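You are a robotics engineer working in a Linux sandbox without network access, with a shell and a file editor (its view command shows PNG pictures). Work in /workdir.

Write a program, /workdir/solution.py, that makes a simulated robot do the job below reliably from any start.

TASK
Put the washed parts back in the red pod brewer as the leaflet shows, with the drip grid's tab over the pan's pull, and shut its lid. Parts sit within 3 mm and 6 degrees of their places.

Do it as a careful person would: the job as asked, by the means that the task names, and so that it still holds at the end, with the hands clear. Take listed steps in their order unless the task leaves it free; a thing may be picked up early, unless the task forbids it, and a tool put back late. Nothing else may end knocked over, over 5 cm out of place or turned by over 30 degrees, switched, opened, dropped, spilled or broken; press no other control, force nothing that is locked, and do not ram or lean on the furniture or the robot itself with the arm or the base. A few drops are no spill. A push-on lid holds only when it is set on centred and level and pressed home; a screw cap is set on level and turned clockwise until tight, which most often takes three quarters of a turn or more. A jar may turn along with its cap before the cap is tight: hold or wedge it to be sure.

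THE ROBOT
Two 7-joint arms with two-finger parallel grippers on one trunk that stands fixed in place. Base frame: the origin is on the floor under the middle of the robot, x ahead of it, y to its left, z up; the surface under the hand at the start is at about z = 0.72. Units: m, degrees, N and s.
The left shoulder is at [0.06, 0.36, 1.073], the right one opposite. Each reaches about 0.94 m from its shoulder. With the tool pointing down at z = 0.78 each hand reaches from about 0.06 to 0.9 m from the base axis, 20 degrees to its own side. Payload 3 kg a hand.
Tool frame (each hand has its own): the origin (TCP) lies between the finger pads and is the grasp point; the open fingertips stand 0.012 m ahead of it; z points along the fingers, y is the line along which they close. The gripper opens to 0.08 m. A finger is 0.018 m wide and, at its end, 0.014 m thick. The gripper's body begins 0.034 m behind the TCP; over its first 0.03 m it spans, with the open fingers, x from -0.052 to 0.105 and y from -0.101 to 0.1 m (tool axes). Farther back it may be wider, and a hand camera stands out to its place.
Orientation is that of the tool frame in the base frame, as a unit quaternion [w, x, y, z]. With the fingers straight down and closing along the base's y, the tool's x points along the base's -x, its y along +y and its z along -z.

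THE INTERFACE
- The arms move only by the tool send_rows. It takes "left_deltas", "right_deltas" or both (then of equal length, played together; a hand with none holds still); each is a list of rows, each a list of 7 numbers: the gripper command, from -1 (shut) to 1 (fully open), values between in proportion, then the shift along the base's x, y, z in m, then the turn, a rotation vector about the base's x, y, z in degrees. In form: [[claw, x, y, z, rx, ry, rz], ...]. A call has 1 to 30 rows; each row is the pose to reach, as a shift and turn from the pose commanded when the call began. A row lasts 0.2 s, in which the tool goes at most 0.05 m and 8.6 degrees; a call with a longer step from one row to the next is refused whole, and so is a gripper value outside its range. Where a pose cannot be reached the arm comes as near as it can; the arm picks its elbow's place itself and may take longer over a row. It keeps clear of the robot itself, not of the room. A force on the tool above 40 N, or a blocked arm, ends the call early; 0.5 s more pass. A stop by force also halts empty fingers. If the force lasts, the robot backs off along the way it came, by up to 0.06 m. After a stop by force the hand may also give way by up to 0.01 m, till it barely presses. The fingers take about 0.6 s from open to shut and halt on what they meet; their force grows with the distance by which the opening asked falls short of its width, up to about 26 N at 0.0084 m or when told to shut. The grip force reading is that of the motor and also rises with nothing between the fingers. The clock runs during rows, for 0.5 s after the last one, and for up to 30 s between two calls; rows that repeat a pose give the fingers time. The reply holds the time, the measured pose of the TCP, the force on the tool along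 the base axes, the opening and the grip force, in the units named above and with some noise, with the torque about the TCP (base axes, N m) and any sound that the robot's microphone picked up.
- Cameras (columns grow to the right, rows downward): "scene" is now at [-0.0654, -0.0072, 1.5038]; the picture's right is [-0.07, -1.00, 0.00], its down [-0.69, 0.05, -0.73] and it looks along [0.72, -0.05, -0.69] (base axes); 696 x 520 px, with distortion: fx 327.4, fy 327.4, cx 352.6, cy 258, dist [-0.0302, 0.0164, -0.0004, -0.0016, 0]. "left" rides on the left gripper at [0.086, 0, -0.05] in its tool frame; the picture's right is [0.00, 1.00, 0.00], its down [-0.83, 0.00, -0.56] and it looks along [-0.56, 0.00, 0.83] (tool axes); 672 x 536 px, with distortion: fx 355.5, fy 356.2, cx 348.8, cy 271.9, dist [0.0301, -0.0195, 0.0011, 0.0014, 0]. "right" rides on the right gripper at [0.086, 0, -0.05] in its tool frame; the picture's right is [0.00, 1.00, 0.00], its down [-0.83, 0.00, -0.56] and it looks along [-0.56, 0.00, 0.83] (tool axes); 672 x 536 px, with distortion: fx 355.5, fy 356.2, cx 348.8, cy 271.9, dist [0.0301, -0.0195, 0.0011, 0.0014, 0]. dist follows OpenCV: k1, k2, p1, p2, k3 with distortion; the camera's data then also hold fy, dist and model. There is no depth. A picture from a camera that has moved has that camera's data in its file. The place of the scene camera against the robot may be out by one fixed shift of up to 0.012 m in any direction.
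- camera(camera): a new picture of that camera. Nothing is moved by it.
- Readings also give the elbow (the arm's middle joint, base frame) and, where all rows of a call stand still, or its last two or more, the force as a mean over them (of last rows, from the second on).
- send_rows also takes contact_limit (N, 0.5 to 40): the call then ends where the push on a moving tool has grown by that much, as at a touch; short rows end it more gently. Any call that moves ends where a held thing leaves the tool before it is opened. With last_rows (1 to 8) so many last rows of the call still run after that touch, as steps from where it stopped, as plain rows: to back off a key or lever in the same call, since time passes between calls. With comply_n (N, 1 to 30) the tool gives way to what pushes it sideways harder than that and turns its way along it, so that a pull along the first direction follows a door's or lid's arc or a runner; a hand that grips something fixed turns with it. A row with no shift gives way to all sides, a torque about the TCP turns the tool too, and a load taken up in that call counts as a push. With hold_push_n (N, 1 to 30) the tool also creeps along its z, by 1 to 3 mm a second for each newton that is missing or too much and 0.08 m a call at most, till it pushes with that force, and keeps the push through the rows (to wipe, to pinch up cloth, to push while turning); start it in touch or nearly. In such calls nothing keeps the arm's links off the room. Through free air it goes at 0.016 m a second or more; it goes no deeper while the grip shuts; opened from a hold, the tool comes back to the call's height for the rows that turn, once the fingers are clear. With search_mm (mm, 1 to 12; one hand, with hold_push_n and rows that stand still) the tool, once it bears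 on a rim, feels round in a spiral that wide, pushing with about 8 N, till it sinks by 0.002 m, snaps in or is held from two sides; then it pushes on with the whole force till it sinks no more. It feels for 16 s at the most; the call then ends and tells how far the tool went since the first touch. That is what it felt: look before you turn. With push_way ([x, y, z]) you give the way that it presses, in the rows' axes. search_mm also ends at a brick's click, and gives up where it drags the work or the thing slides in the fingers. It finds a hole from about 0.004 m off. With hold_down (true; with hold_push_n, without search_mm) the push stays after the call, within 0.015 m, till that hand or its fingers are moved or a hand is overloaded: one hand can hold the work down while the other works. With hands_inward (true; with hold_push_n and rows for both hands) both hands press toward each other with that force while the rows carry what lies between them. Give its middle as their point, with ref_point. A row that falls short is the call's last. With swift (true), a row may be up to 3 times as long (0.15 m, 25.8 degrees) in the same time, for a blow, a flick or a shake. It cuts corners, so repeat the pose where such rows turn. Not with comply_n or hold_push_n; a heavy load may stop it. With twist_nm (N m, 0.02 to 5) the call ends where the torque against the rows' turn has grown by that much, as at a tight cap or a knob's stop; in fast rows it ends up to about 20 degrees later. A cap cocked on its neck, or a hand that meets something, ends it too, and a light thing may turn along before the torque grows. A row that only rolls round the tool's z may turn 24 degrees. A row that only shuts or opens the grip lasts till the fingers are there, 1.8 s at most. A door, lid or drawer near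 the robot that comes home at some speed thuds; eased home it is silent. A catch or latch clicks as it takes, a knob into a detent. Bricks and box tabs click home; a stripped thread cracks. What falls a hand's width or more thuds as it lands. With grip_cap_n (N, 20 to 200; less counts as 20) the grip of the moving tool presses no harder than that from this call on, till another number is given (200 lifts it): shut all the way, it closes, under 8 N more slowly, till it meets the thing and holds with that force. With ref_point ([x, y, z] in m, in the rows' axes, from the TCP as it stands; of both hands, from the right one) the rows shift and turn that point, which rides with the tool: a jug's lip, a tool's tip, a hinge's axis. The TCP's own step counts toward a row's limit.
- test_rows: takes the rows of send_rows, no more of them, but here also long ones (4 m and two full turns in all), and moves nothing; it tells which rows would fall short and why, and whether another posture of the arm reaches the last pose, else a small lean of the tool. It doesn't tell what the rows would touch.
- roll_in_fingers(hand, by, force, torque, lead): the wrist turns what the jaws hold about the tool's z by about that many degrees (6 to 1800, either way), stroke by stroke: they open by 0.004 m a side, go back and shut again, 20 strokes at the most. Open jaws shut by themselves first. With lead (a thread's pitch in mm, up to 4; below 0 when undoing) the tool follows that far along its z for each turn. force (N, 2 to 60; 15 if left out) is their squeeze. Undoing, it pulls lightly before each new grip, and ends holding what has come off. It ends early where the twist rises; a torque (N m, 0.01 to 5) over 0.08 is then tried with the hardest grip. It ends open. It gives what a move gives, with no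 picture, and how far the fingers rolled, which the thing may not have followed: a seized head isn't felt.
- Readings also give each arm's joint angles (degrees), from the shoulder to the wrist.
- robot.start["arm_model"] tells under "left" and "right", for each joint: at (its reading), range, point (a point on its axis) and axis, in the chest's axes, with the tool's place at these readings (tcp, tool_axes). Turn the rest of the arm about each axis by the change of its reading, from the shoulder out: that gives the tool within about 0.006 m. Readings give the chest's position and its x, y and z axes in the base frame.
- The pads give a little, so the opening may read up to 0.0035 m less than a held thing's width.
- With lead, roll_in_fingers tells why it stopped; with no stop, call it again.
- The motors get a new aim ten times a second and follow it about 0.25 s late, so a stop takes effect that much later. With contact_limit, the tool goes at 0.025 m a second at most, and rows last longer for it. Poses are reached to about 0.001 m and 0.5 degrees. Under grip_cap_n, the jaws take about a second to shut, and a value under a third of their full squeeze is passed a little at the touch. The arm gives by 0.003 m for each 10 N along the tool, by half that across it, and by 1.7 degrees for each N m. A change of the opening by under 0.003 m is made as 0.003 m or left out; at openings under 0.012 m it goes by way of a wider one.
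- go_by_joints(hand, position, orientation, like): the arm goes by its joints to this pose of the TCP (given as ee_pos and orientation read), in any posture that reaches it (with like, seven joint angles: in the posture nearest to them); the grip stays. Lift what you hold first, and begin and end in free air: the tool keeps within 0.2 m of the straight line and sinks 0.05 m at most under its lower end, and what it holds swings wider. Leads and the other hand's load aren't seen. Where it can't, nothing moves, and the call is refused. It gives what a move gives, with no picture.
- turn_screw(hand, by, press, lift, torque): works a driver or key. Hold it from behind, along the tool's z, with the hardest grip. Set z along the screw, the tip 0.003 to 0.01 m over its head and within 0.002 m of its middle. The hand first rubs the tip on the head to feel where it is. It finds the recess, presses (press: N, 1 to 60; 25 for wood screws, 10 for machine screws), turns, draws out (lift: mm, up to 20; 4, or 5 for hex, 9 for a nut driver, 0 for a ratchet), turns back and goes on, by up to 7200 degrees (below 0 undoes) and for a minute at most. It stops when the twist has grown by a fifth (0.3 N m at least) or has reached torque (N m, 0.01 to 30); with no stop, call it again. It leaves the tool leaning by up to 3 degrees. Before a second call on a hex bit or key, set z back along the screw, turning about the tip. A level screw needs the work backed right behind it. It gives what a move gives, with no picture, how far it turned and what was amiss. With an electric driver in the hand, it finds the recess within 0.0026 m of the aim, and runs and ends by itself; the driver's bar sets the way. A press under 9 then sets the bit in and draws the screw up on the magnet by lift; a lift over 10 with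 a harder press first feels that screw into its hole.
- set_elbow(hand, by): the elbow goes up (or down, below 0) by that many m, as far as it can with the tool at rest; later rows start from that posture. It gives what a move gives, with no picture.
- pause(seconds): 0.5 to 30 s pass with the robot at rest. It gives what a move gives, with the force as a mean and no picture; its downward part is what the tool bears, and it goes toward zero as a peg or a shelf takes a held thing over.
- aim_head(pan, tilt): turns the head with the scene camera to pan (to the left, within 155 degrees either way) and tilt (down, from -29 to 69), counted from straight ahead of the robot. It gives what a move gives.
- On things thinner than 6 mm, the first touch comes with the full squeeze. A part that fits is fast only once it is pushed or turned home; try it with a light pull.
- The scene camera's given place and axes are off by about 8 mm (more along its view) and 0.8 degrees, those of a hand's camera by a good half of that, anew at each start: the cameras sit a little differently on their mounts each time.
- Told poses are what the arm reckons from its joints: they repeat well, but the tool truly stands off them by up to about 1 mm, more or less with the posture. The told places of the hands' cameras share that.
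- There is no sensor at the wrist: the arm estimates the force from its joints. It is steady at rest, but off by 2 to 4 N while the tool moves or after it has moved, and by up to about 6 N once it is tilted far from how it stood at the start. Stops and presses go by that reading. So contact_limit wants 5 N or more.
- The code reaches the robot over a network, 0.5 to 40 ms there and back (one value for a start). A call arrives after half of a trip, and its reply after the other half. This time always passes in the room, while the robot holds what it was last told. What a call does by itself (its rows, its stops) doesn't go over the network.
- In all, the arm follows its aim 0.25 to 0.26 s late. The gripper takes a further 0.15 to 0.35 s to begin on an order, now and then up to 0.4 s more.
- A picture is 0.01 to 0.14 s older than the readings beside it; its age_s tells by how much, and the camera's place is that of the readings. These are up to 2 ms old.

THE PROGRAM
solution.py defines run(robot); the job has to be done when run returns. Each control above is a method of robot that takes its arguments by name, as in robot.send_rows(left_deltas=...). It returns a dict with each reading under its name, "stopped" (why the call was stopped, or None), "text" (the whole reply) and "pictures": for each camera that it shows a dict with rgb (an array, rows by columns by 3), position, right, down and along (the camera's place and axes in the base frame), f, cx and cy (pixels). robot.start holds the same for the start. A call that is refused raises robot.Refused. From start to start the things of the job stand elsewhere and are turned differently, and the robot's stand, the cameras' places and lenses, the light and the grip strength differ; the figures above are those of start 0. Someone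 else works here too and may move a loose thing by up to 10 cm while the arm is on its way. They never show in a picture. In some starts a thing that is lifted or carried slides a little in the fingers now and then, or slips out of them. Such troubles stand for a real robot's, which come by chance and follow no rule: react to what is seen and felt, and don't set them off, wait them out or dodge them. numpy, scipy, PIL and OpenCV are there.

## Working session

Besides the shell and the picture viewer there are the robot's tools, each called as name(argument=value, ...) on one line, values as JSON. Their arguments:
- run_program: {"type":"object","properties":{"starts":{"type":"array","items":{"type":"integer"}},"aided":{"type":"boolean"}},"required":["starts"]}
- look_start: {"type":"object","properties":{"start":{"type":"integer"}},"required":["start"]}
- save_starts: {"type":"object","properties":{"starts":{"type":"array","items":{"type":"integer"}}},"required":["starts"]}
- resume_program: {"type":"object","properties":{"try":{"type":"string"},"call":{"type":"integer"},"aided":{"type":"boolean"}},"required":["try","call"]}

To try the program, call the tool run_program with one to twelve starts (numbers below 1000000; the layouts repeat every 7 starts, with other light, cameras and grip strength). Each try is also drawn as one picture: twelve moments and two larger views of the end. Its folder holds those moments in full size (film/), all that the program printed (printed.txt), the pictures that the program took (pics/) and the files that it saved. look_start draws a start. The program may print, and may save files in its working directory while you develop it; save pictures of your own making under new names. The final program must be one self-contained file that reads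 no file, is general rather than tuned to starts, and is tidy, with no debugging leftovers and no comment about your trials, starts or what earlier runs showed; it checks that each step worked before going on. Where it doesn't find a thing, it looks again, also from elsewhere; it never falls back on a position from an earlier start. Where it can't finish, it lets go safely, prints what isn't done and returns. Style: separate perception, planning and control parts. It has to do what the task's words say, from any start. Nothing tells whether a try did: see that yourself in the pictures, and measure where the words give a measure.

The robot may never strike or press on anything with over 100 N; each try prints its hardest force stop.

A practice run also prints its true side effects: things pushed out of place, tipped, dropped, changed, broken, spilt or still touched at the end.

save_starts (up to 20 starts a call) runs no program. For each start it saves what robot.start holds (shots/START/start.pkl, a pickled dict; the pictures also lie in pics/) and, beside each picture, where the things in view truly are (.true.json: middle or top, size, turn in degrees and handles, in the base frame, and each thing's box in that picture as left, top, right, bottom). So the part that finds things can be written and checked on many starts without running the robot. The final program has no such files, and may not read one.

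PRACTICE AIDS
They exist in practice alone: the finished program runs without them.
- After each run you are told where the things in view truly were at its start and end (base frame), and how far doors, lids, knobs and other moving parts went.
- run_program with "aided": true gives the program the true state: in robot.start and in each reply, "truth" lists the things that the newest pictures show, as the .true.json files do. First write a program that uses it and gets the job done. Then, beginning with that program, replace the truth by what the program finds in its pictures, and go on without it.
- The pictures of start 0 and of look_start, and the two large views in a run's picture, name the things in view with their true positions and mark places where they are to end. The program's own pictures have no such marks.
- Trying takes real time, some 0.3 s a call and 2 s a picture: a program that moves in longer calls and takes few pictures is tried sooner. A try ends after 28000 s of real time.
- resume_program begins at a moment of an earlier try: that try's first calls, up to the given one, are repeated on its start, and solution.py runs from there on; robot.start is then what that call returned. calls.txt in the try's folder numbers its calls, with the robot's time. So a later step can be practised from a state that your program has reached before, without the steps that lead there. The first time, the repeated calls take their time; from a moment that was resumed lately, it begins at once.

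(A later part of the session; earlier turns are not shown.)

View /workdir/dev/m.png

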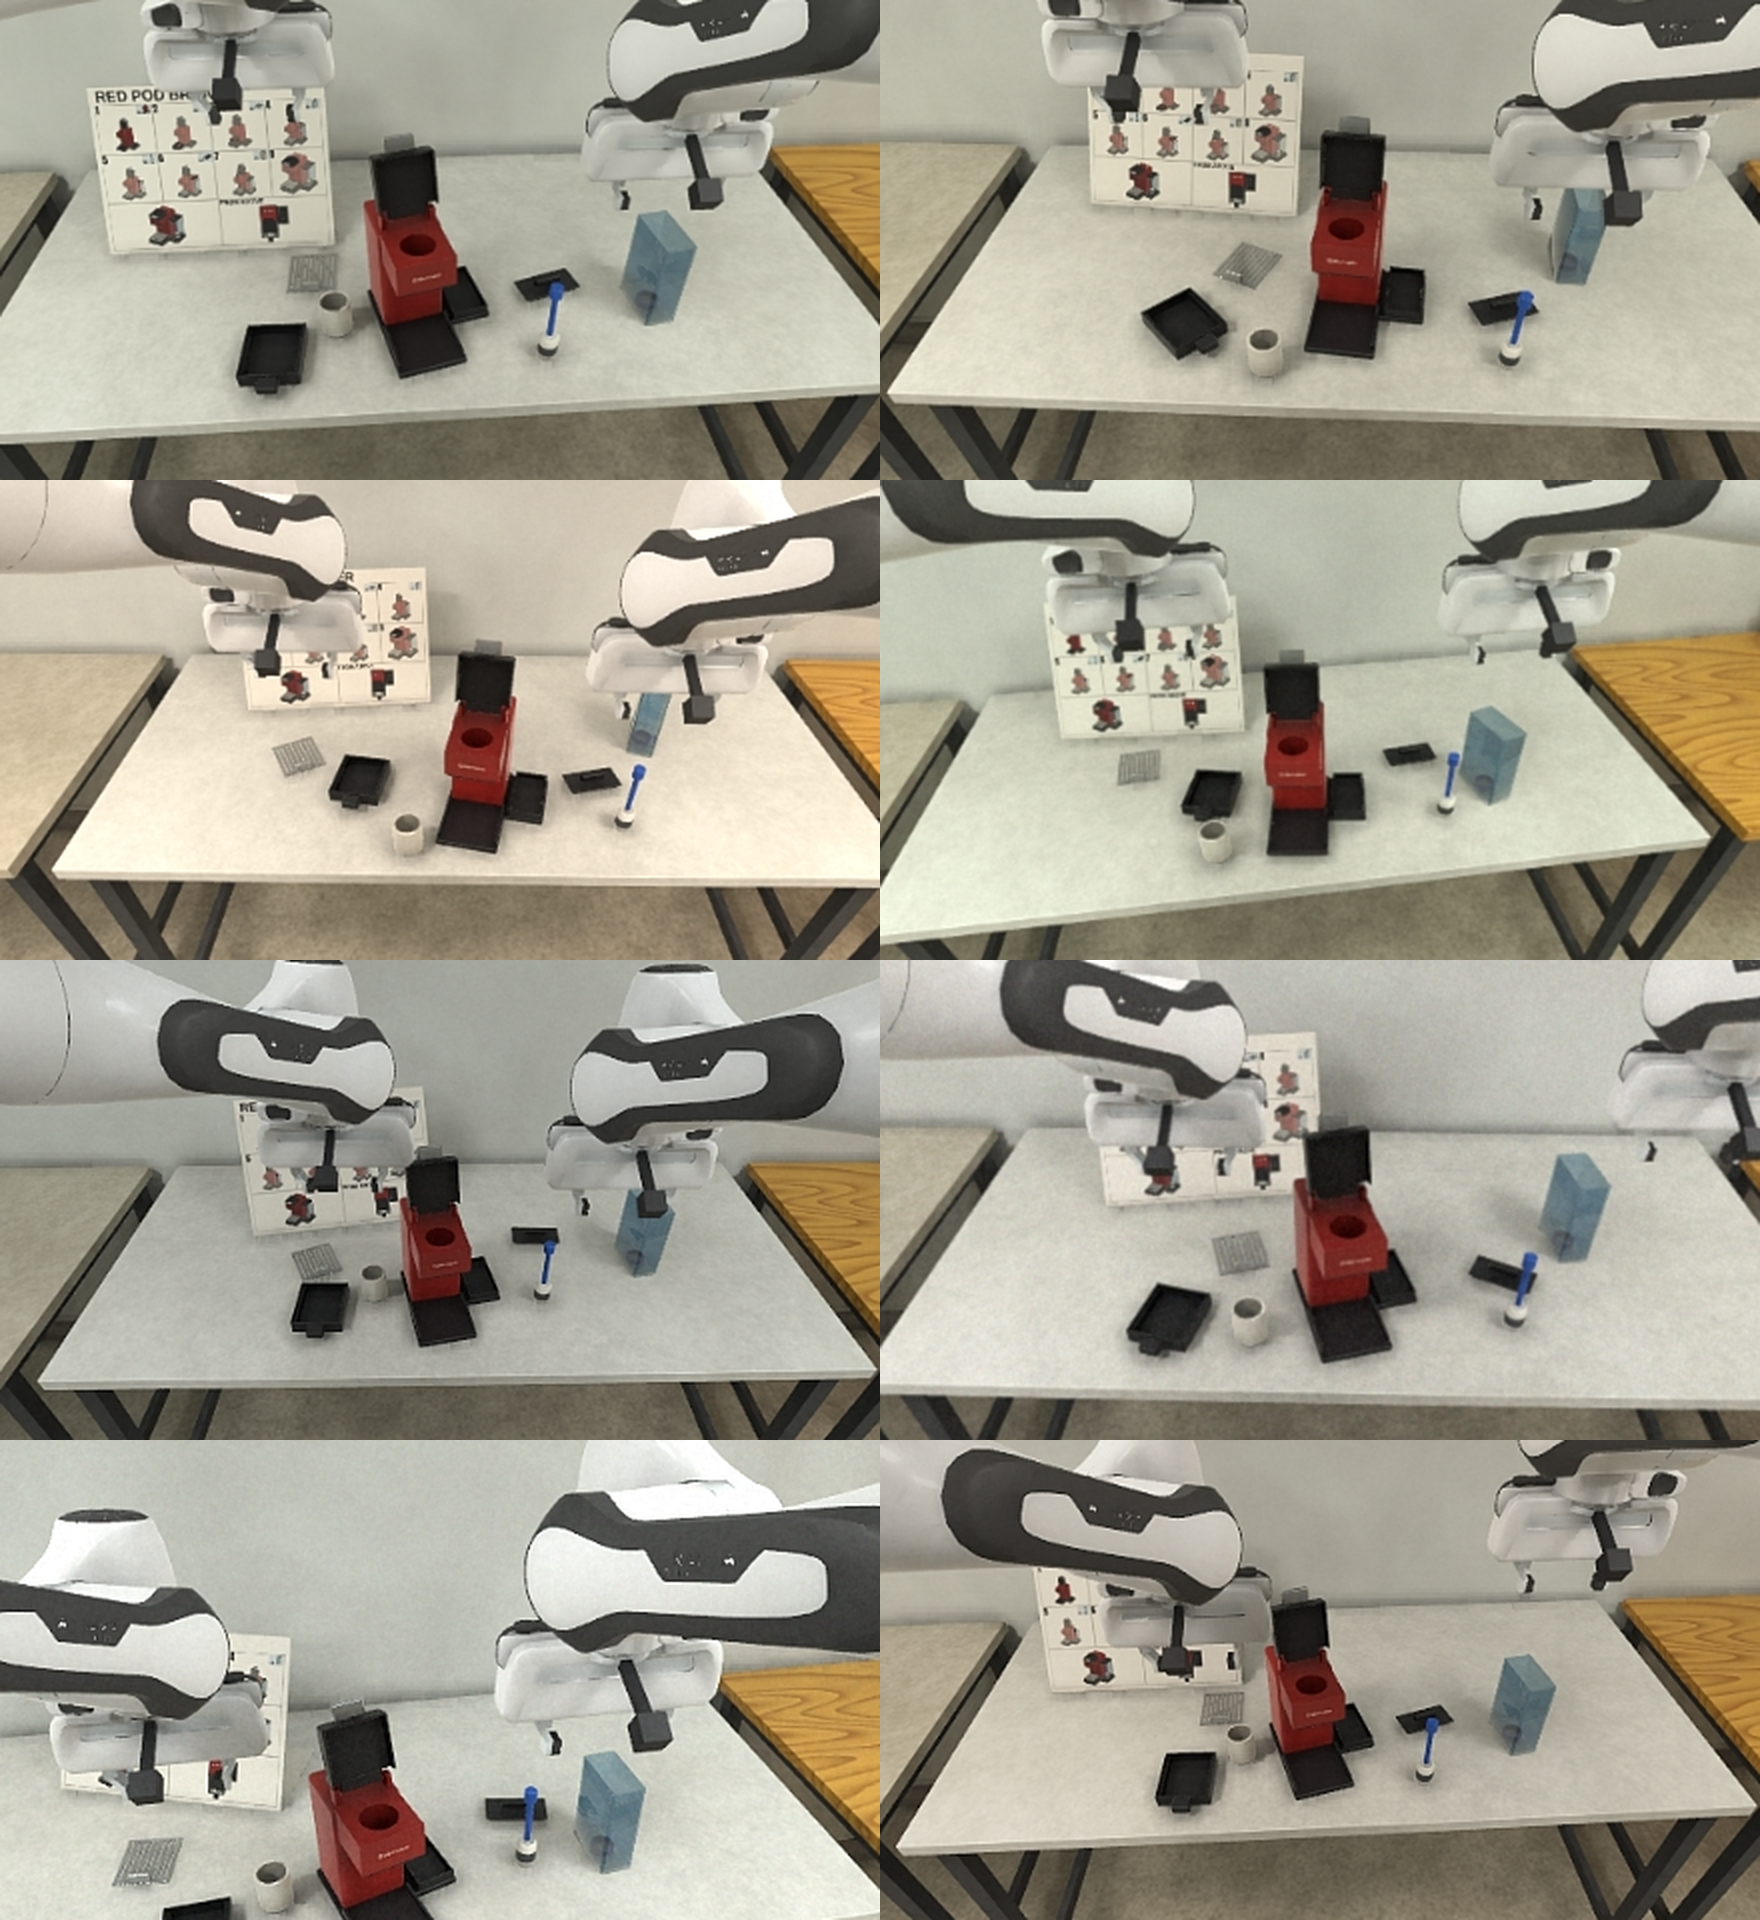

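```bash
cd /workdir; cat > dev/lib0.py <<'E'
import numpy as np, cv2, pickle
from scipy.spatial.transform import Rotation as Rot
def q2R(q): return Rot.from_quat([q[1],q[2],q[3],q[0]]).as_matrix()
def R2q(R):
    q=Rot.from_matrix(R).as_quat(); return [q[3],q[0],q[1],q[2]]
def Rz(a): return Rot.from_euler('z',a,degrees=True).as_matrix()
def Ry(a): return Rot.from_euler('y',a,degrees=True).as_matrix()
def Rx(a): return Rot.from_euler('x',a,degrees=True).as_matrix()
DOWN=np.diag([-1.,1,-1])
CAMP=np.array([0.086,0,-0.05]); CAMA=np.array([-0.563,0,0.8265])
def ori(yaw=0,pitch=0,roll=0):
    # pitch>0: fingers point forward
    return Rz(yaw)@Ry(-pitch)@Rx(roll)@DOWN
class Arm:
    def __init__(s,robot,h):
        s.r=robot;s.h=h;s.g=1.0;s.upd(robot.start); s.g=float(np.clip(s.gap/0.04-1,-1,1))
        if s.gf>8: s.g=-1
    def upd(s,d):
        s.d=d;s.p=np.array(d[s.h+'_ee_pos']);s.R=q2R(d[s.h+'_orientation']);s.gap=d[s.h+'_finger_gap'];s.f=np.array(d[s.h+'_contact_force']);s.gf=d[s.h+'_gripper_force']
    def rows(s,p,R,step=0.04,ast=7):
        dp=np.array(p)-s.p; rv=Rot.from_matrix(R@s.R.T).as_rotvec(degrees=True)
        n=int(max(1,np.ceil(np.linalg.norm(dp)/step),np.ceil(np.linalg.norm(rv)/ast)))
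        return [[s.g,*(dp*i/n),*(rv*i/n)] for i in range(1,n+1)]
    def move(s,p,R=None,step=0.04,ast=7,**k):
        R=s.R if R is None else R
        for _ in range(5):
            rows=s.rows(p,R,step,ast)
            more=len(rows)>30
            d=s.r.send_rows(**{s.h+'_deltas':[[float(x) for x in r] for r in rows[:30]]},**k); s.upd(d)
            if d['stopped'] or not more: break
        e=np.linalg.norm(s.p-p); a=np.degrees(Rot.from_matrix(R@s.R.T).magnitude())
        print(f"{s.h} move t={d['time_s']:.1f} ->",np.round(s.p,4),f"err {e*1000:.1f}mm {a:.1f}deg f",s.f,'gap',s.gap,'stop',d['stopped'],'J',d[s.h+'_joint angles'])
        return d
    def grip(s,w,n=4,**k):
        s.g=float(np.clip(w/0.04-1,-1,1))
        d=s.r.send_rows(**{s.h+'_deltas':[[s.g,0,0,0,0,0,0]]*n},**k); s.upd(d)
        print(s.h,'grip',s.gap,s.gf,s.f); return d
    def viewpose(s,tgt,dist,yaw,pitch,roll=0):
        R=ori(yaw,pitch,roll); c=np.array(tgt)-dist*(R@CAMA); return c-R@CAMP,R
    def pic(s,name):
        d=s.r.camera(camera=s.h); p=d['pictures'][s.h]
        pickle.dump(dict(p,tcp=s.p,R=s.R,gap=s.gap,truth=d.get('truth')),open(name+'.pkl','wb')); return p
def truth(robot):
    t=robot.start['truth']
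    if isinstance(t,dict): t=t.get('things',t)
    return {x['name']:x for x in t}
E
cat > dev/e1.py <<'E'
def run(robot):
    print(robot.start['truth'])
    L=Arm(robot,'left');Rr=Arm(robot,'right')
    for i,(t,dist,yaw,pit) in enumerate([((1.02,0.28,0.86),0.33,0,25),((1.02,0.36,0.90),0.17,0,25),((1.02,0.20,0.90),0.17,0,25),((1.0,0.20,0.80),0.17,0,25),((1.0,0.36,0.80),0.17,0,25)]):
        p,R=L.viewpose(t,dist,yaw,pit)
        d=L.move(p,R); L.pic(f'leaf{i}')
    print(d['text']); print(d.keys())
E
cat dev/lib0.py dev/e1.py > solution.py
python3 - <<'E'
import numpy as np,json
c=json.load(open('/workdir/start0/pics/000_left.json'))
for u,v in [(322,295),(583,295),(315,513),(650,515)]:
    d=np.array(c['along'])+(u-c['cx'])/c['f']*np.array(c['right'])+(v-c['cy'])/c['f']*np.array(c['down'])
    for z in (0.72,0.95): print(u,v,z,np.array(c['position'])+d*(z-c['position'][2])/d[2])
E
```

```text
322 295 0.72 [0.93918066 0.12893927 0.72      ]
322 295 0.95 [0.7596768 0.1510571 0.95     ]
583 295 0.72 [0.93980263 0.56261361 0.72      ]
583 295 0.95 [0.75999212 0.37091558 0.95      ]
315 513 0.72 [1.75329986 0.07269943 0.72      ]
315 513 0.95 [1.17240818 0.12254537 0.95      ]
650 515 0.72 [1.76861947 1.06800185 0.72      ]
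650 515 0.95 [1.18017471 0.62713063 0.95      ]
```

```bash
cd /workdir; cat > dev/e1.py <<'E'
def run(robot):
    print(robot.start['truth'])
    L=Arm(robot,'left');Rr=Arm(robot,'right')
    for i,(t,dist,yaw,pit) in enumerate([((1.0,0.35,0.87),0.33,0,25),((1.02,0.45,0.92),0.18,0,25),((1.02,0.25,0.92),0.18,0,25),((0.98,0.25,0.81),0.18,0,25),((0.98,0.45,0.81),0.18,0,25)]):
        p,R=L.viewpose(t,dist,yaw,pit)
        d=L.move(p,R); L.pic(f'leaf{i}')
    print(d['text']); print(d.keys())
E
cat dev/lib0.py dev/e1.py > solution.py
```

```text
(no output)
```

run_program(starts=[0], aided=true)

```text
start 0: the program ran to its end; ended at 10 s after 10 calls; force stops 0; side effects: none; picture: runs/003_start0/film.png
truly, at the start (base frame, m): red pod brewer middle [0.713, -0.042, 0.833], turned -75.0 degrees; pod holder middle [0.706, 0.12, 0.752], turned -86.0 degrees; slim water tank middle [0.731, -0.411, 0.8], turned -80.0 degrees; water filter middle [0.627, -0.216, 0.793], turned -94.0 degrees; tank cover middle [0.784, -0.245, 0.733], turned 18.0 degrees; black drip pan middle [0.634, 0.218, 0.733], turned -91.0 degrees; drip grid middle [0.854, 0.172, 0.73], turned -89.0 degrees; red pod brewer lid middle [0.733, 0.0, 0.992], turned to 105.0 degrees (shut 0.0, open 105.0)
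truly, at the end (base frame, m): red pod brewer middle [0.713, -0.042, 0.833], turned -75.0 degrees; pod holder middle [0.706, 0.12, 0.752], turned -86.0 degrees; slim water tank middle [0.731, -0.411, 0.8], turned -80.0 degrees; water filter middle [0.627, -0.216, 0.793], turned -94.0 degrees; tank cover middle [0.784, -0.245, 0.733], turned 18.0 degrees; black drip pan middle [0.634, 0.218, 0.733], turned -91.0 degrees; drip grid middle [0.854, 0.172, 0.73], turned -89.0 degrees; pod brewer leaflet middle [1.025, 0.346, 0.853], turned -90.0 degrees; red pod brewer lid middle [0.733, 0.0, 0.992], turned to 105.0 degrees (shut 0.0, open 105.0)
truly, parts that move: red pod brewer lid turns from 0 (shut) to 105 (open) degrees: 105 at the start, 105 to 105 on the way, 105 at the end
}, {'name': 'black drip pan', 'centre': [0.634, 0.218, 0.733], 'size': [0.095, 0.135, 0.026], 'yaw': -91.0, 'tilt': 0, 'foot_top_z': [0.72, 0.746]}, {'name': 'drip grid', 'centre': [0.854, 0.172, 0.73], 'size': [0.087, 0.102, 0.02], 'yaw': -89.0, 'tilt': 0, 'foot_top_z': [0.72, 0.74]}, {'name': 'red pod brewer lid', 'centre': [0.733, 0.0, 0.992], 'handles': [[0.748, 0.004, 1.042]], 'moves': 'turns', 'axis': [-0.25, 0.97, 0.0], 'pivot': [0.72, -0.003, 0.939], 'now': 105.0, 'shut_open': [0.0, 105.0]}]
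left move t=2.7 -> [0.815  0.3492 1.0298] err 0.9mm 0.3deg f [-0.1 -0.5 -0.1] gap 0.08 stop None J [0.5, 27.4, 0.4, 94.9, -0.7, 32.6, 1.1]
left move t=5.2 -> [0.938  0.4331 1.0069] err 31.5mm 0.2deg f [2.1 3.  0.3] gap 0.08 stop None J [-5.4, 68.0, 1.0, 27.8, 1.4, 59.4, -5.4]
left move t=6.1 -> [0.9398 0.4085 1.008 ] err 160.5mm 0.4deg f [1.1 1.5 0.2] gap 0.08 stop None J [-3.5, 69.5, 0.6, 25.1, 0.9, 60.5, -3.4]
left move t=7.9 -> [0.9247 0.2511 0.8916] err 1.8mm 0.2deg f [0.9 3.4 0.9] gap 0.08 stop None J [8.2, 65.7, -1.3, 48.8, -3.3, 40.9, 9.9]
left move t=10.2 -> [0.9238 0.4478 0.8926] err 2.3mm 0.3deg f [1.2 1.6 0.8] gap 0.08 stop None J [-7.8, 63.9, 3.1, 52.3, 0.6, 38.9, -7.6]
time_s: 10.2
left_ee_pos: [0.9238, 0.4478, 0.8926]
left_orientation: [0.218, 0.002, 0.976, -0.001]
left_contact_force: [1.2, 1.6, 0.8]
left_wrist_torque: [0.1, 0.22, -0.06]
left_finger_gap: 0.08
left_gripper_force: 0.0
left_joint angles: [-7.8, 63.9, 3.1, 52.3, 0.6, 38.9, -7.6]
left_elbow: [0.3778, 0.3988, 1.1379]
right_ee_pos: [0.5478, -0.298, 1.0713]
right_orientation: [0.0, 0.0, 1.0, 0.0]
right_contact_force: [-1.0, -0.2, -1.7]
right_wrist_torque: [-0.16, -0.12, 0.05]
right_finger_gap: 0.08
right_gripper_force: 0.0
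right_joint angles: [2.5, -9.4, 4.6, 129.3, 0.9, 60.0, 6.5]
right_elbow: [0.0889, -0.3519, 1.3978]
left joints allow a turn about the tool's z of: [210.0, -140.0]
chest position: [-0.0002, -0.0, 1.073]
chest axes: [[1.0, 0.0, 0.0001], [0.0, 1.0, 0.0], [-0.0001, 0.0, 1.0]]
head pan, tilt: [-4.2, 43.4]
dict_keys(['stopped', 'text', 'time_s', 'left_ee_pos', 'left_orientation', 'left_contact_force', 'left_wrist_torque', 'left_finger_gap', 'left_gripper_force', 'left_joint angles', 'left_elbow', 'right_ee_pos', 'right_orientation', 'right_contact_force', 'right_wrist_torque', 'right_finger_gap', 'right_gripper_force', 'right_joint angles', 'right_elbow', "left joints allow a turn about the tool's z of", 'chest position', 'chest axes', 'head pan, tilt', 'truth', 'pictures'])
```

```bash
cd /workdir; ls -R runs/003_start0 | head -40; cat runs/003_start0/calls.txt | head; python3 -c "
import pickle,cv2
for i in range(5):
    p=pickle.load(open(f'runs/003_start0/leaf{i}.pkl','rb'))
    im=cv2.resize(p['rgb'][::-1,::-1,::-1],None,fx=2.5,fy=2.5,interpolation=cv2.INTER_CUBIC)
    cv2.imwrite(f'dev/leaf{i}.png',im)
"
```

```text
runs/003_start0:
calls.txt
film
film.png
leaf0.pkl
leaf1.pkl
leaf2.pkl
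leaf3.pkl
leaf4.pkl
pics
printed.txt
solution.py

runs/003_start0/film:
00_0s.png
01_0s.png
02_0s.png
03_5s.png
04_5s.png
05_5s.png
06_5s.png
07_5s.png
08_5s.png
09_10s.png
10_10s.png
11_10s.png

runs/003_start0/pics:
000_left.json
000_left.png
000_right.json
000_right.png
000_scene.json
000_scene.png
002_left.json
002_left.png
005_left.json
005_left.png
007_left.json
007_left.png
1 2.7 s send_rows
2 2.7 s camera
3 5.2 s send_rows
4 5.2 s camera
5 6.1 s send_rows
6 6.2 s camera
7 7.9 s send_rows
8 7.9 s camera
9 10.2 s send_rows
10 10.2 s camera
```

View /workdir/dev/leaf0.png

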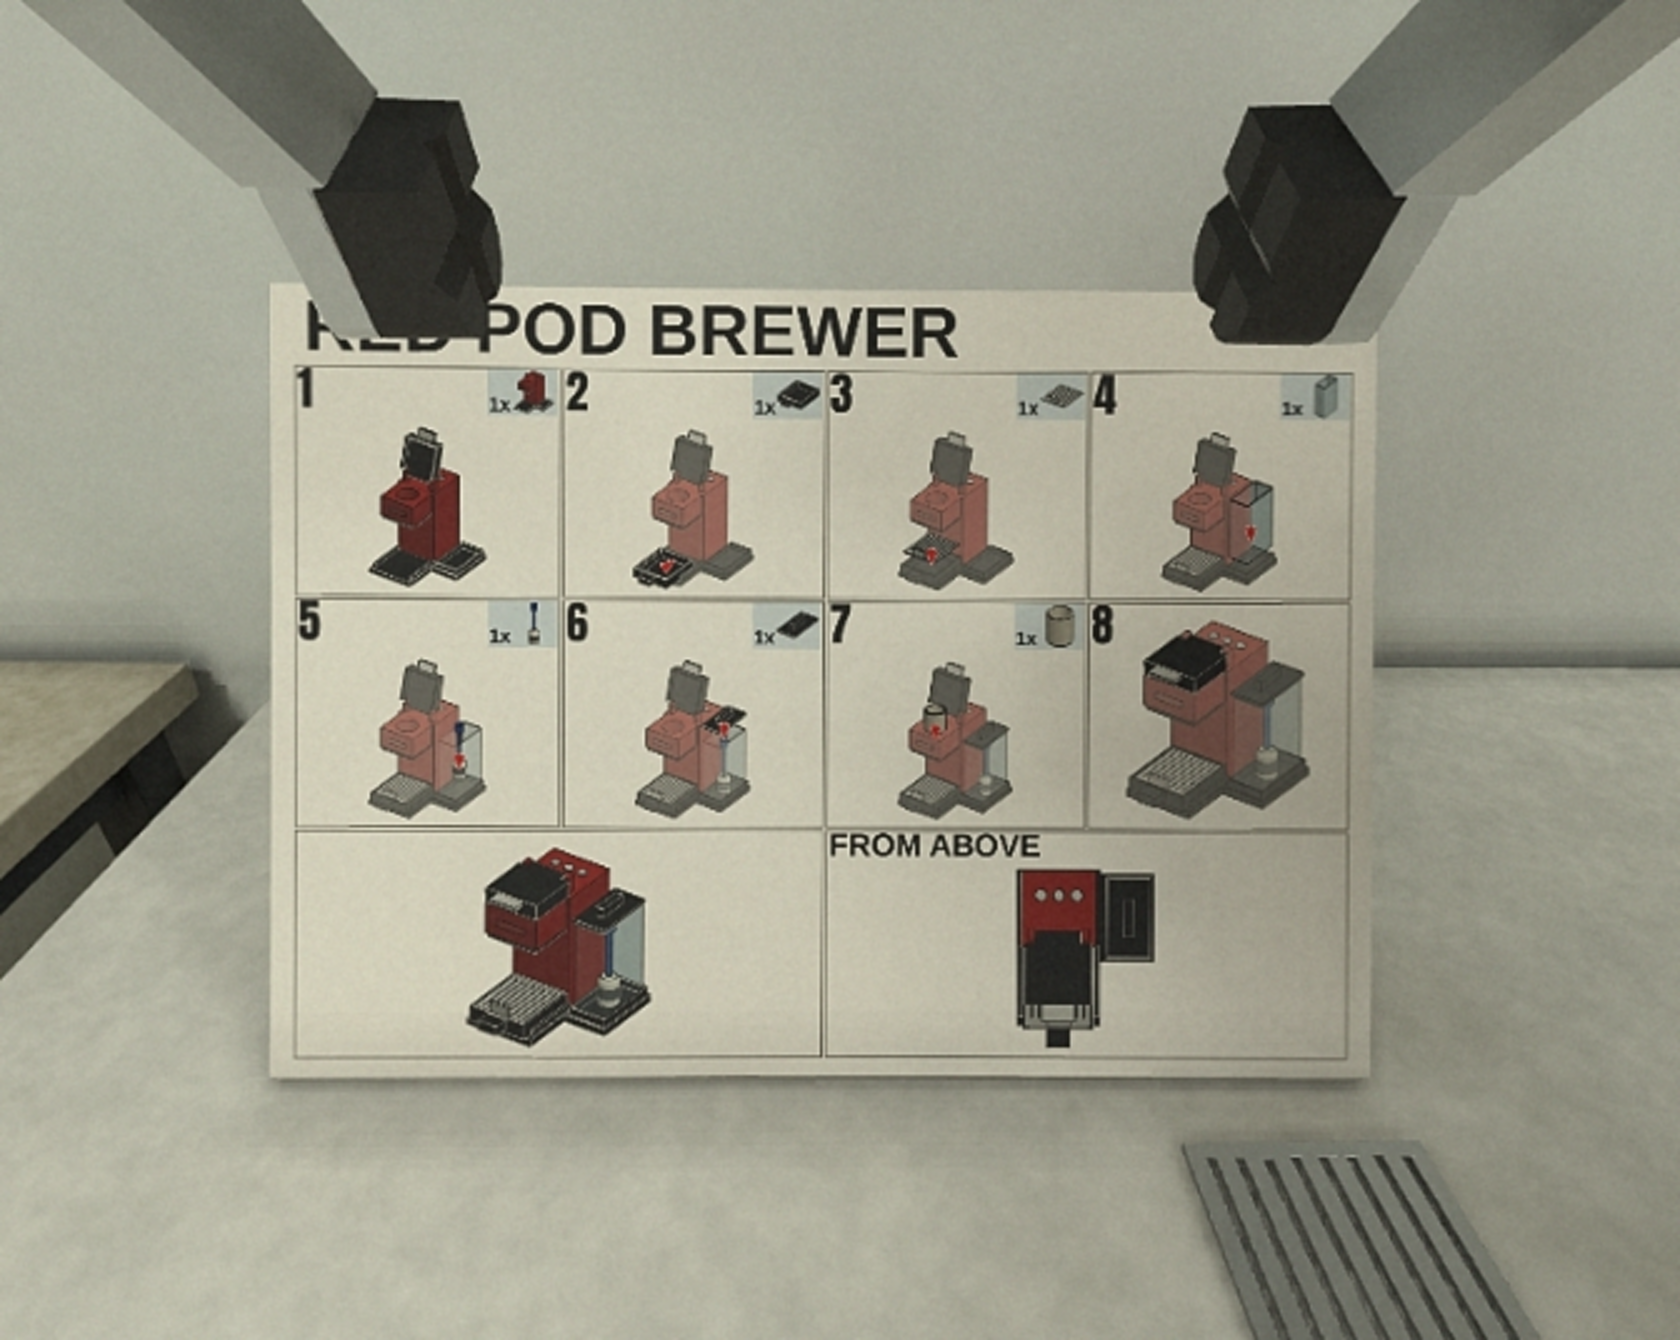

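View /workdir/dev/leaf3.png

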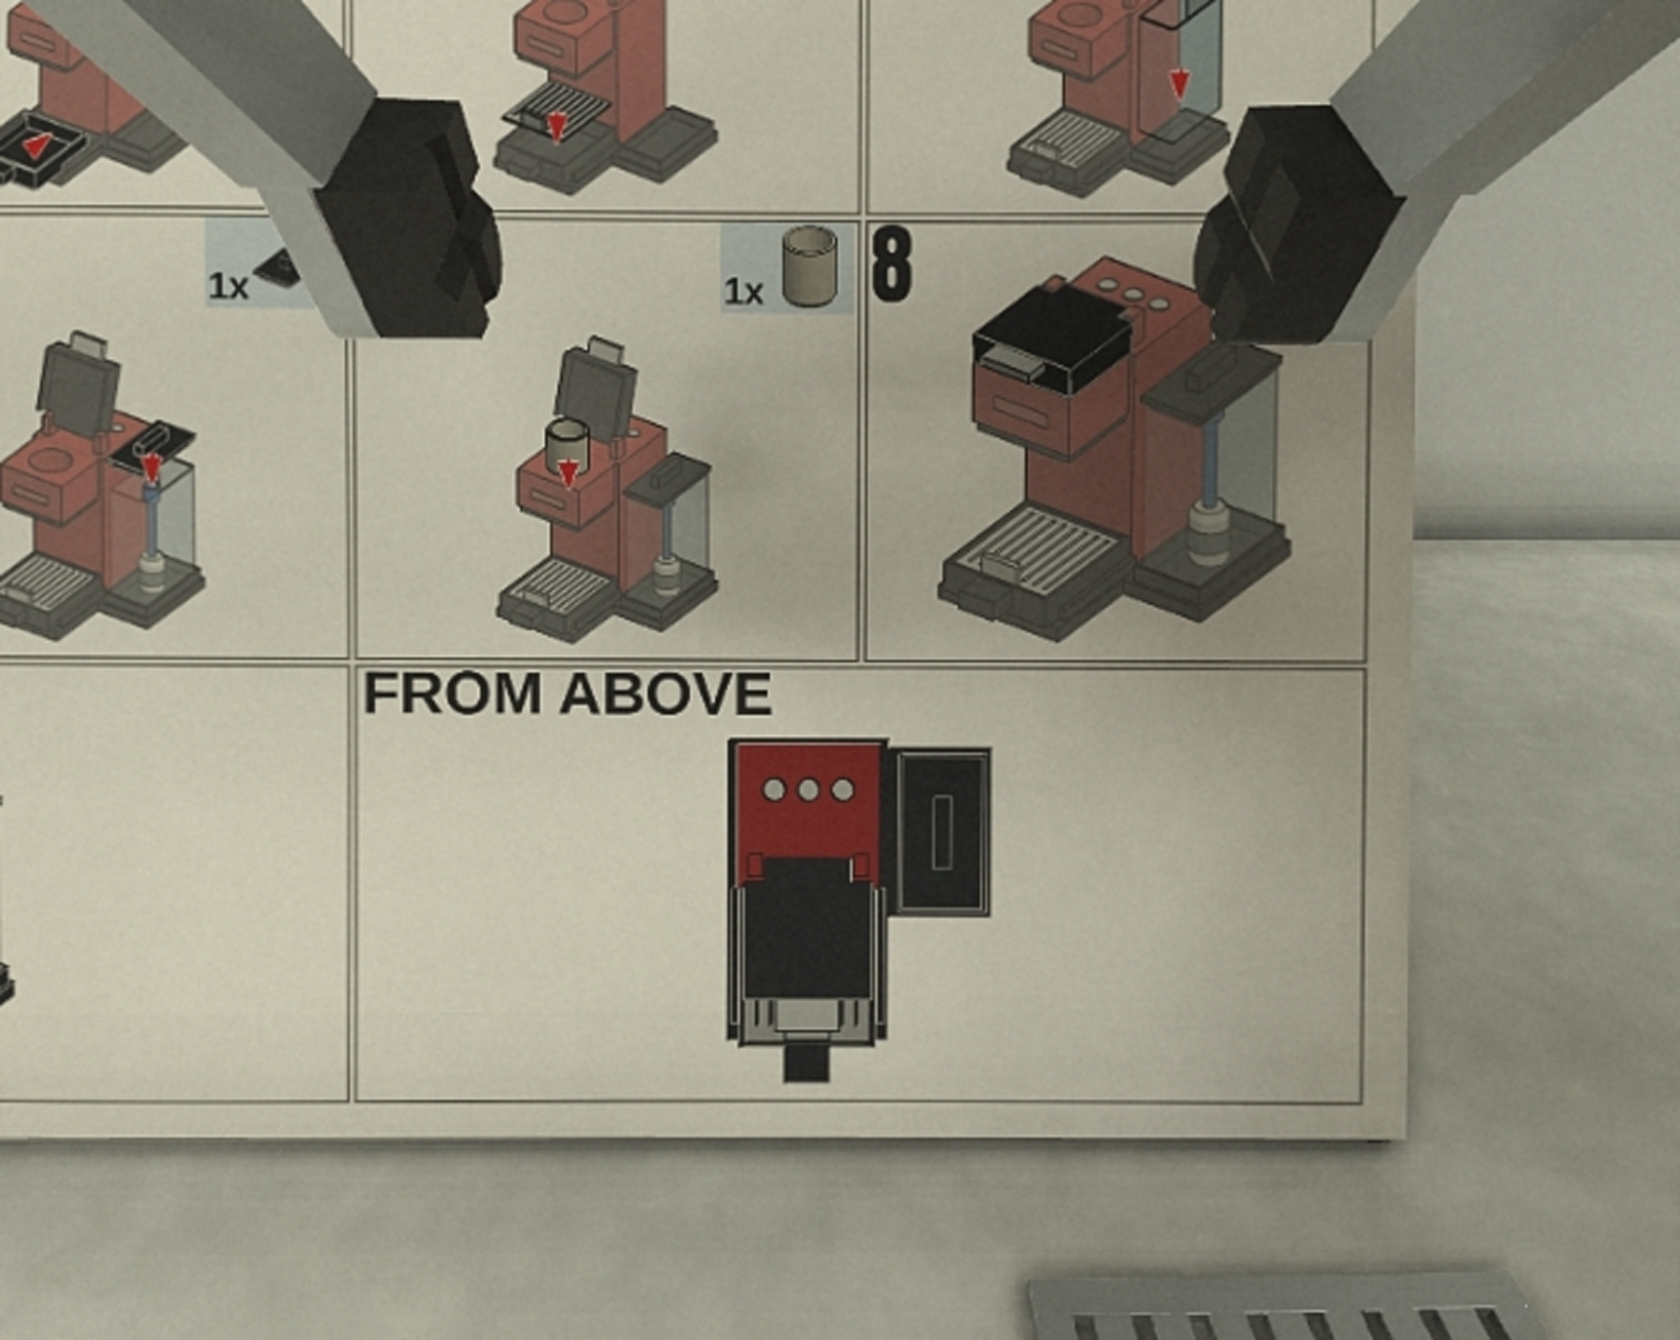

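View /workdir/dev/leaf4.png

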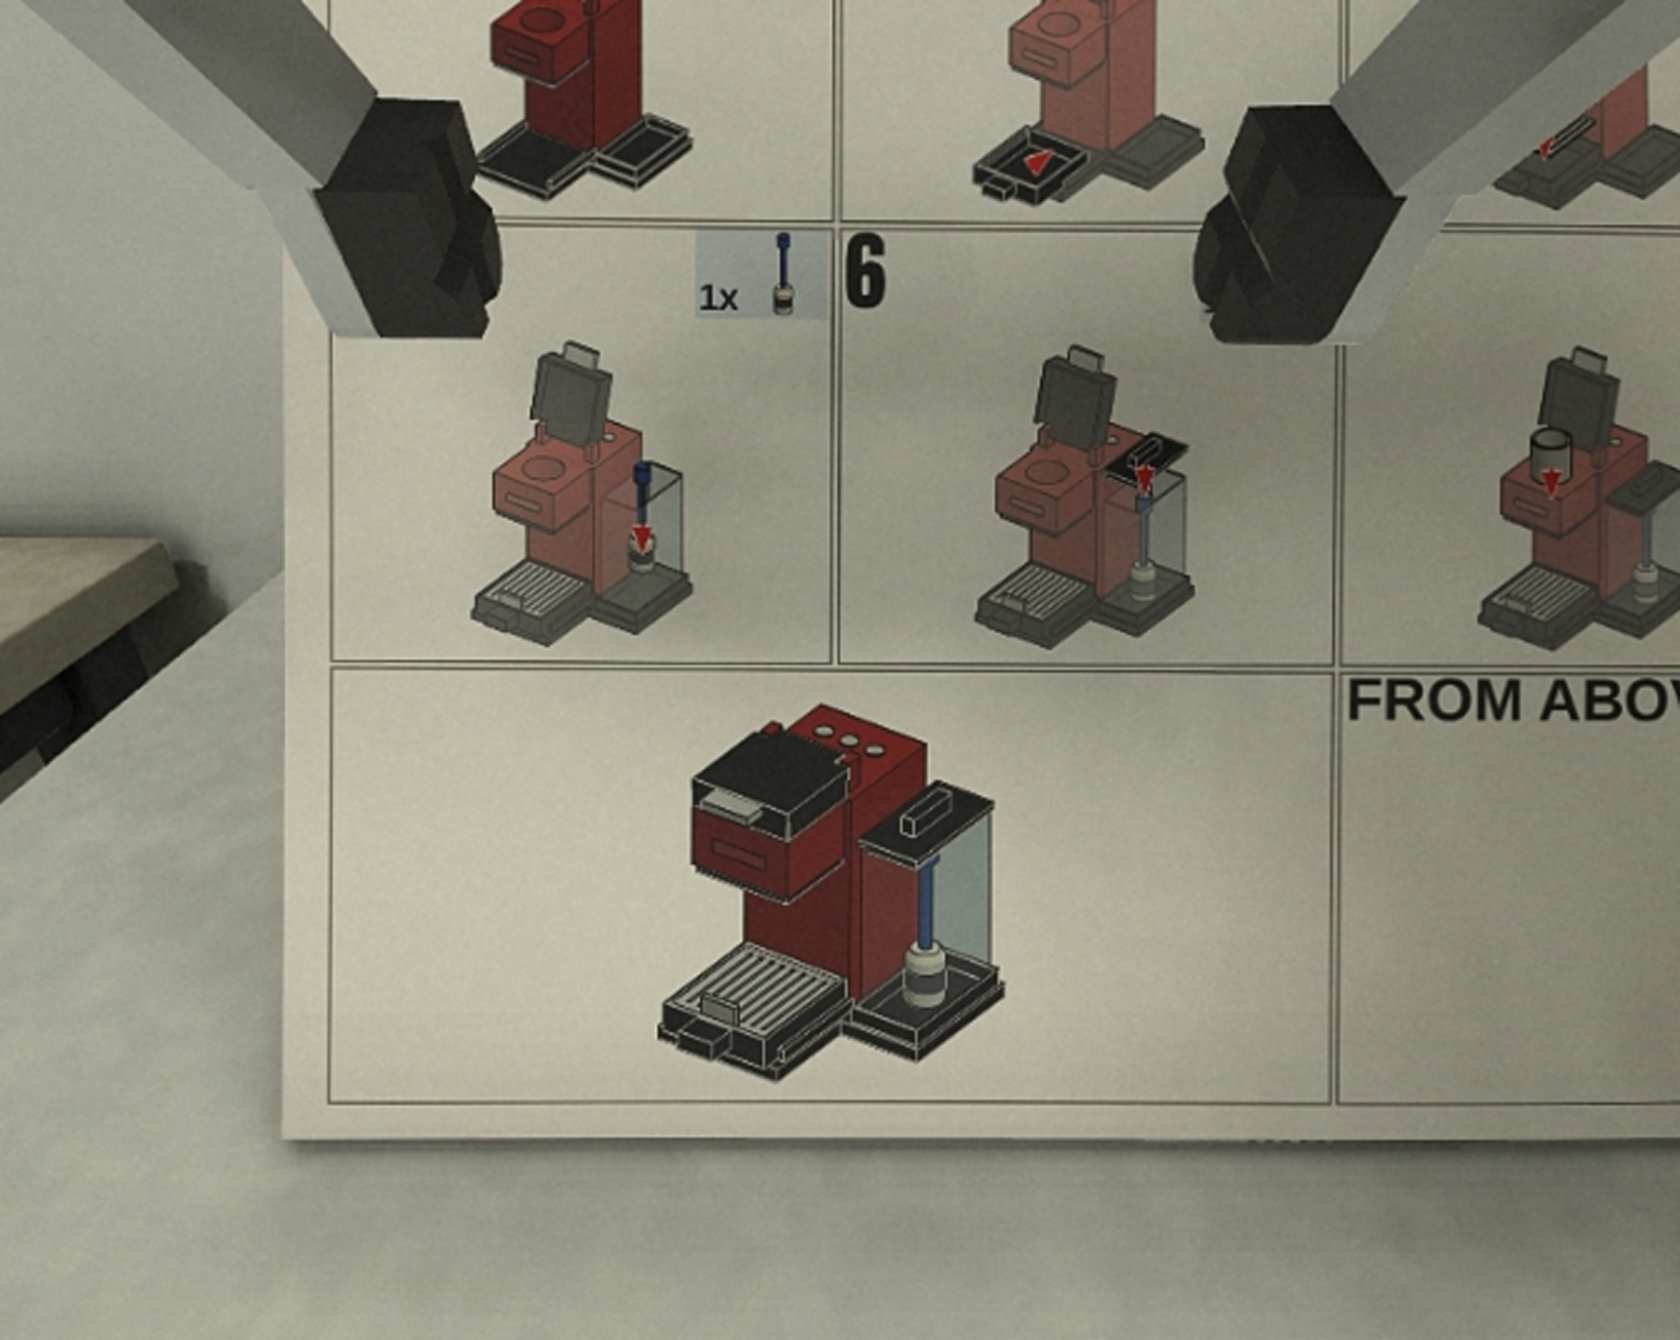

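```bash
cd /workdir; cat >> dev/lib0.py <<'E'
def boxpts(lo,hi,st=0.012):
    g=[np.linspace(a,b,max(2,int(np.ceil((b-a)/st))+1)) for a,b in zip(lo,hi)]
    return np.stack(np.meshgrid(*g,indexing='ij'),-1).reshape(-1,3)
HAND=np.vstack([boxpts((-.012,-.06,-.034),(.012,.06,.012)),boxpts((-.052,-.102,-.13),(.035,.102,-.034)),boxpts((0,-.02,-.1),(.107,.02,-.034)),boxpts((-.06,-.06,-.33),(.06,.06,-.13),0.02)])
def obstacles(T):
    o=[]
    for n,t in T.items():
        if 'size' in t: o.append((np.array(t['centre']),Rz(t['yaw']),np.array(t['size'])/2))
    t=T['red pod brewer lid']; o.append((np.array(t['centre']),Rz(T['red pod brewer']['yaw']),np.array([.047,.035,.062])))
    o.append((np.array([1.04,.35,.86]),np.eye(3),np.array([.1,.27,.14])))
    o.append((np.array([.8,0,.62]),np.eye(3),np.array([1,1,.1])))
    return o
def clear(obs,p,R):
    P=HAND@R.T+p
    return min(np.linalg.norm(np.maximum(np.abs((P-c)@A)-h,0),axis=1).min() for c,A,h in obs)
def pathclear(obs,p0,R0,p1,R1):
    rv=Rot.from_matrix(R1@R0.T).as_rotvec()
    return min(clear(obs,p0+(p1-p0)*t,Rot.from_rotvec(rv*t).as_matrix()@R0) for t in np.linspace(0,1,15))
def goto(A,obs,p,R,m=0.012):
    if clear(obs,p,R)<m: print('skip',clear(obs,p,R)); return False
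    if pathclear(obs,A.p,A.R,p,R)<m:
        for z in (0.95,1.0,1.05,1.1,1.15,1.2):
            a=np.array([*A.p[:2],max(z,A.p[2])]);b=np.array([*p[:2],max(z,p[2])])
            if min(pathclear(obs,A.p,A.R,a,A.R),pathclear(obs,a,A.R,b,R),pathclear(obs,b,R,p,R))>=m: break
        else: print('nopath'); return False
        A.move(a);A.move(b,R)
    A.move(p,R); return True
E
cat > dev/e2.py <<'E'
def run(robot):
    T=truth(robot); obs=obstacles(T)
    L=Arm(robot,'left');Q=Arm(robot,'right')
    Q.move([.45,-.4,1.1])
    def survey(A,name,t,views):
        for i,(dist,yaw,pit) in enumerate(views):
            p,R=A.viewpose(t,dist,yaw,pit)
            if goto(A,obs,p,R): A.pic(f'{A.h}_{name}{i}')
    c=lambda n:np.array(T[n]['centre'])
    survey(L,'pan',c('black drip pan'),[(.19,0,-34),(.19,0,15),(.19,-60,10),(.19,60,10),(.2,-100,15),(.2,-30,35)])
    survey(L,'grid',c('drip grid'),[(.17,0,-25),(.17,30,15),(.17,-50,15),(.2,-10,35),(.17,70,15)])
    survey(L,'hold',c('pod holder'),[(.17,0,-34),(.17,-70,10),(.17,0,5),(.17,-30,-20)])
    b=c('red pod brewer')+Rz(T['red pod brewer']['yaw'])@np.array([-.037,0,0])
    survey(L,'brew',b,[(.33,-10,0),(.33,-50,15),(.33,-90,10),(.38,-10,-30)])
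    survey(L,'base',b+[-.05,0,-.09],[(.22,-10,10),(.22,-50,15),(.22,-10,40)])
    survey(L,'head',b+[-.02,0,.1],[(.2,-10,10),(.22,-60,15),(.2,-90,35),(.22,-10,-25)])
    goto(L,obs,np.array([.45,.4,1.1]),ori())
    survey(Q,'tank',c('slim water tank'),[(.25,0,-20),(.25,0,15),(.25,-45,15),(.27,50,10)])
    survey(Q,'filt',c('water filter'),[(.22,0,20),(.22,60,25),(.22,0,-25)])
    survey(Q,'cover',c('tank cover'),[(.18,0,-34),(.18,60,10),(.26,20,10),(.18,100,0),(.2,90,25)])
    survey(Q,'brew',b,[(.33,-10,0),(.33,30,15),(.33,80,10),(.38,-10,-30),(.3,80,35)])
    survey(Q,'seat',b+[.03,-.09,-.09],[(.25,80,-15),(.25,-10,-10),(.22,40,10)])
    survey(Q,'base',b+[-.05,0,-.09],[(.22,-10,10),(.22,30,15)])
E
cat dev/lib0.py dev/e2.py > solution.py
```

```text
(no output)
```

run_program(starts=[2], aided=true)

```text
start 2: the program ran to its end; ended at 97 s after 70 calls; force stops 0; side effects: none; picture: runs/004_start2/film.png
truly, at the start (base frame, m): red pod brewer middle [0.679, -0.072, 0.833], turned -102.0 degrees; pod holder middle [0.588, 0.085, 0.752], turned -95.0 degrees; slim water tank middle [0.896, -0.402, 0.8], turned -109.0 degrees; water filter middle [0.643, -0.306, 0.793], turned -77.0 degrees; tank cover middle [0.759, -0.269, 0.733], turned 14.0 degrees; black drip pan middle [0.739, 0.191, 0.733], turned -99.0 degrees; drip grid middle [0.833, 0.331, 0.73], turned -62.0 degrees; red pod brewer lid middle [0.716, -0.043, 0.992], turned to 105.0 degrees (shut 0.0, open 105.0)
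truly, at the end (base frame, m): red pod brewer middle [0.679, -0.072, 0.833], turned -102.0 degrees; pod holder middle [0.588, 0.085, 0.752], turned -95.0 degrees; slim water tank middle [0.896, -0.402, 0.8], turned -109.0 degrees; water filter middle [0.643, -0.306, 0.793], turned -77.0 degrees; tank cover middle [0.759, -0.269, 0.733], turned 14.0 degrees; black drip pan middle [0.739, 0.191, 0.733], turned -99.0 degrees; drip grid middle [0.833, 0.331, 0.73], turned -62.0 degrees; red pod brewer lid middle [0.716, -0.043, 0.992], turned to 105.0 degrees (shut 0.0, open 105.0)
truly, parts that move: red pod brewer lid turns from 0 (shut) to 105 (open) degrees: 105 at the start, 105 to 105 on the way, 105 at the end
140.1, -40.5, 81.5, 29.7]
right move t=63.7 -> [ 0.7933 -0.4016  0.9977] err 109.5mm 4.8deg f [0.6 0.2 1.1] gap 0.08 stop None J [-2.1, 61.2, -2.8, 31.0, 1.5, 102.9, -3.6]
right move t=65.4 -> [ 0.8026 -0.4014  0.9382] err 1.2mm 0.1deg f [-1.2 -0.7  0.3] gap 0.08 stop None J [-1.6, 35.4, -2.1, 91.9, 3.4, 37.8, -5.5]
right move t=67.4 -> [ 0.8291 -0.3363  0.9367] err 1.0mm 0.5deg f [ 0.1 -0.3  0.7] gap 0.08 stop None J [16.4, 44.2, -17.2, 77.8, 0.6, 49.6, 49.8]
right move t=70.8 -> [ 0.8355 -0.4748  0.9582] err 1.1mm 0.4deg f [-0.6  0.9  1.2] gap 0.08 stop None J [-16.3, 48.7, 9.7, 63.6, 1.6, 63.0, -61.3]
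right move t=73.2 -> [ 0.5612 -0.3064  0.9041] err 1.2mm 0.3deg f [-0.6 -0.2  0.3] gap 0.08 stop None J [9.3, 5.3, -4.6, 149.1, -11.7, 5.6, 16.5]
right move t=75.7 -> [ 0.5984 -0.3842  0.8962] err 0.6mm 0.3deg f [-0.8  1.5  1.2] gap 0.08 stop None J [-33.0, 13.7, 27.8, 134.5, 36.7, 27.8, -98.5]
right move t=78.5 -> [ 0.6639 -0.3052  0.929 ] err 1.1mm 0.2deg f [0.9 0.5 0.3] gap 0.08 stop None J [-1.4, 34.3, 7.5, 88.2, -1.8, 82.6, 6.5]
skip 0.0
skip 0.0
skip 0.008429430718460654
skip 0.001993618991858001
skip 0.0
right move t=80.0 -> [ 0.6649 -0.3056  1.0496] err 1.1mm 0.2deg f [ 0.8 -0.7 -1. ] gap 0.08 stop None J [-1.4, 28.6, 7.7, 79.2, -1.0, 97.2, 6.3]
right move t=82.1 -> [ 0.5884 -0.0184  1.0555] err 0.3mm 0.3deg f [-0.8 -0.9  0.1] gap 0.08 stop None J [18.7, 15.4, 15.7, 101.2, -4.6, 64.3, 46.0]
right move t=82.8 -> [ 0.5883 -0.0187  1.0555] err 0.3mm 0.2deg f [-0.4 -1.   0.8] gap 0.08 stop None J [18.5, 15.3, 15.8, 101.3, -4.4, 64.2, 45.8]
right move t=84.8 -> [ 0.5536 -0.1125  1.0228] err 0.7mm 0.8deg f [-0.4 -0.6  1.4] gap 0.08 stop None J [11.8, -2.3, 14.7, 133.8, 2.9, 32.9, -6.4]
right move t=87.2 -> [ 0.6628 -0.171   1.0355] err 0.6mm 0.3deg f [-1.   0.6  0.8] gap 0.08 stop None J [4.6, 14.2, 11.6, 106.8, 7.3, 55.1, -68.1]
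right move t=90.2 -> [ 0.6931 -0.078   1.0984] err 49.4mm 27.2deg f [ 0.2  0.6 -0.1] gap 0.08 stop None J [19.4, 60.3, 8.0, 17.7, 2.8, 120.1, 9.5]
right move t=91.1 -> [ 0.693  -0.078   1.0986] err 0.2mm 0.2deg f [ 1.2  1.2 -0.2] gap 0.08 stop None J [19.4, 60.0, 8.0, 18.2, 2.8, 120.0, 9.5]
right move t=95.7 -> [ 0.6547 -0.2141  1.0505] err 0.8mm 0.3deg f [0.6 0.1 0.2] gap 0.08 stop None J [64.3, 17.7, -63.2, 113.8, 58.2, 63.7, -107.2]
right move t=96.8 -> [ 0.6559 -0.2145  0.9466] err 1.2mm 0.5deg f [-0.6  0.1  2.8] gap 0.08 stop None J [56.3, 28.8, -54.6, 115.6, 70.6, 61.7, -117.9]
skip 0.0
skip 0.0
skip 0.0
skip 0.0
skip 0.0
```

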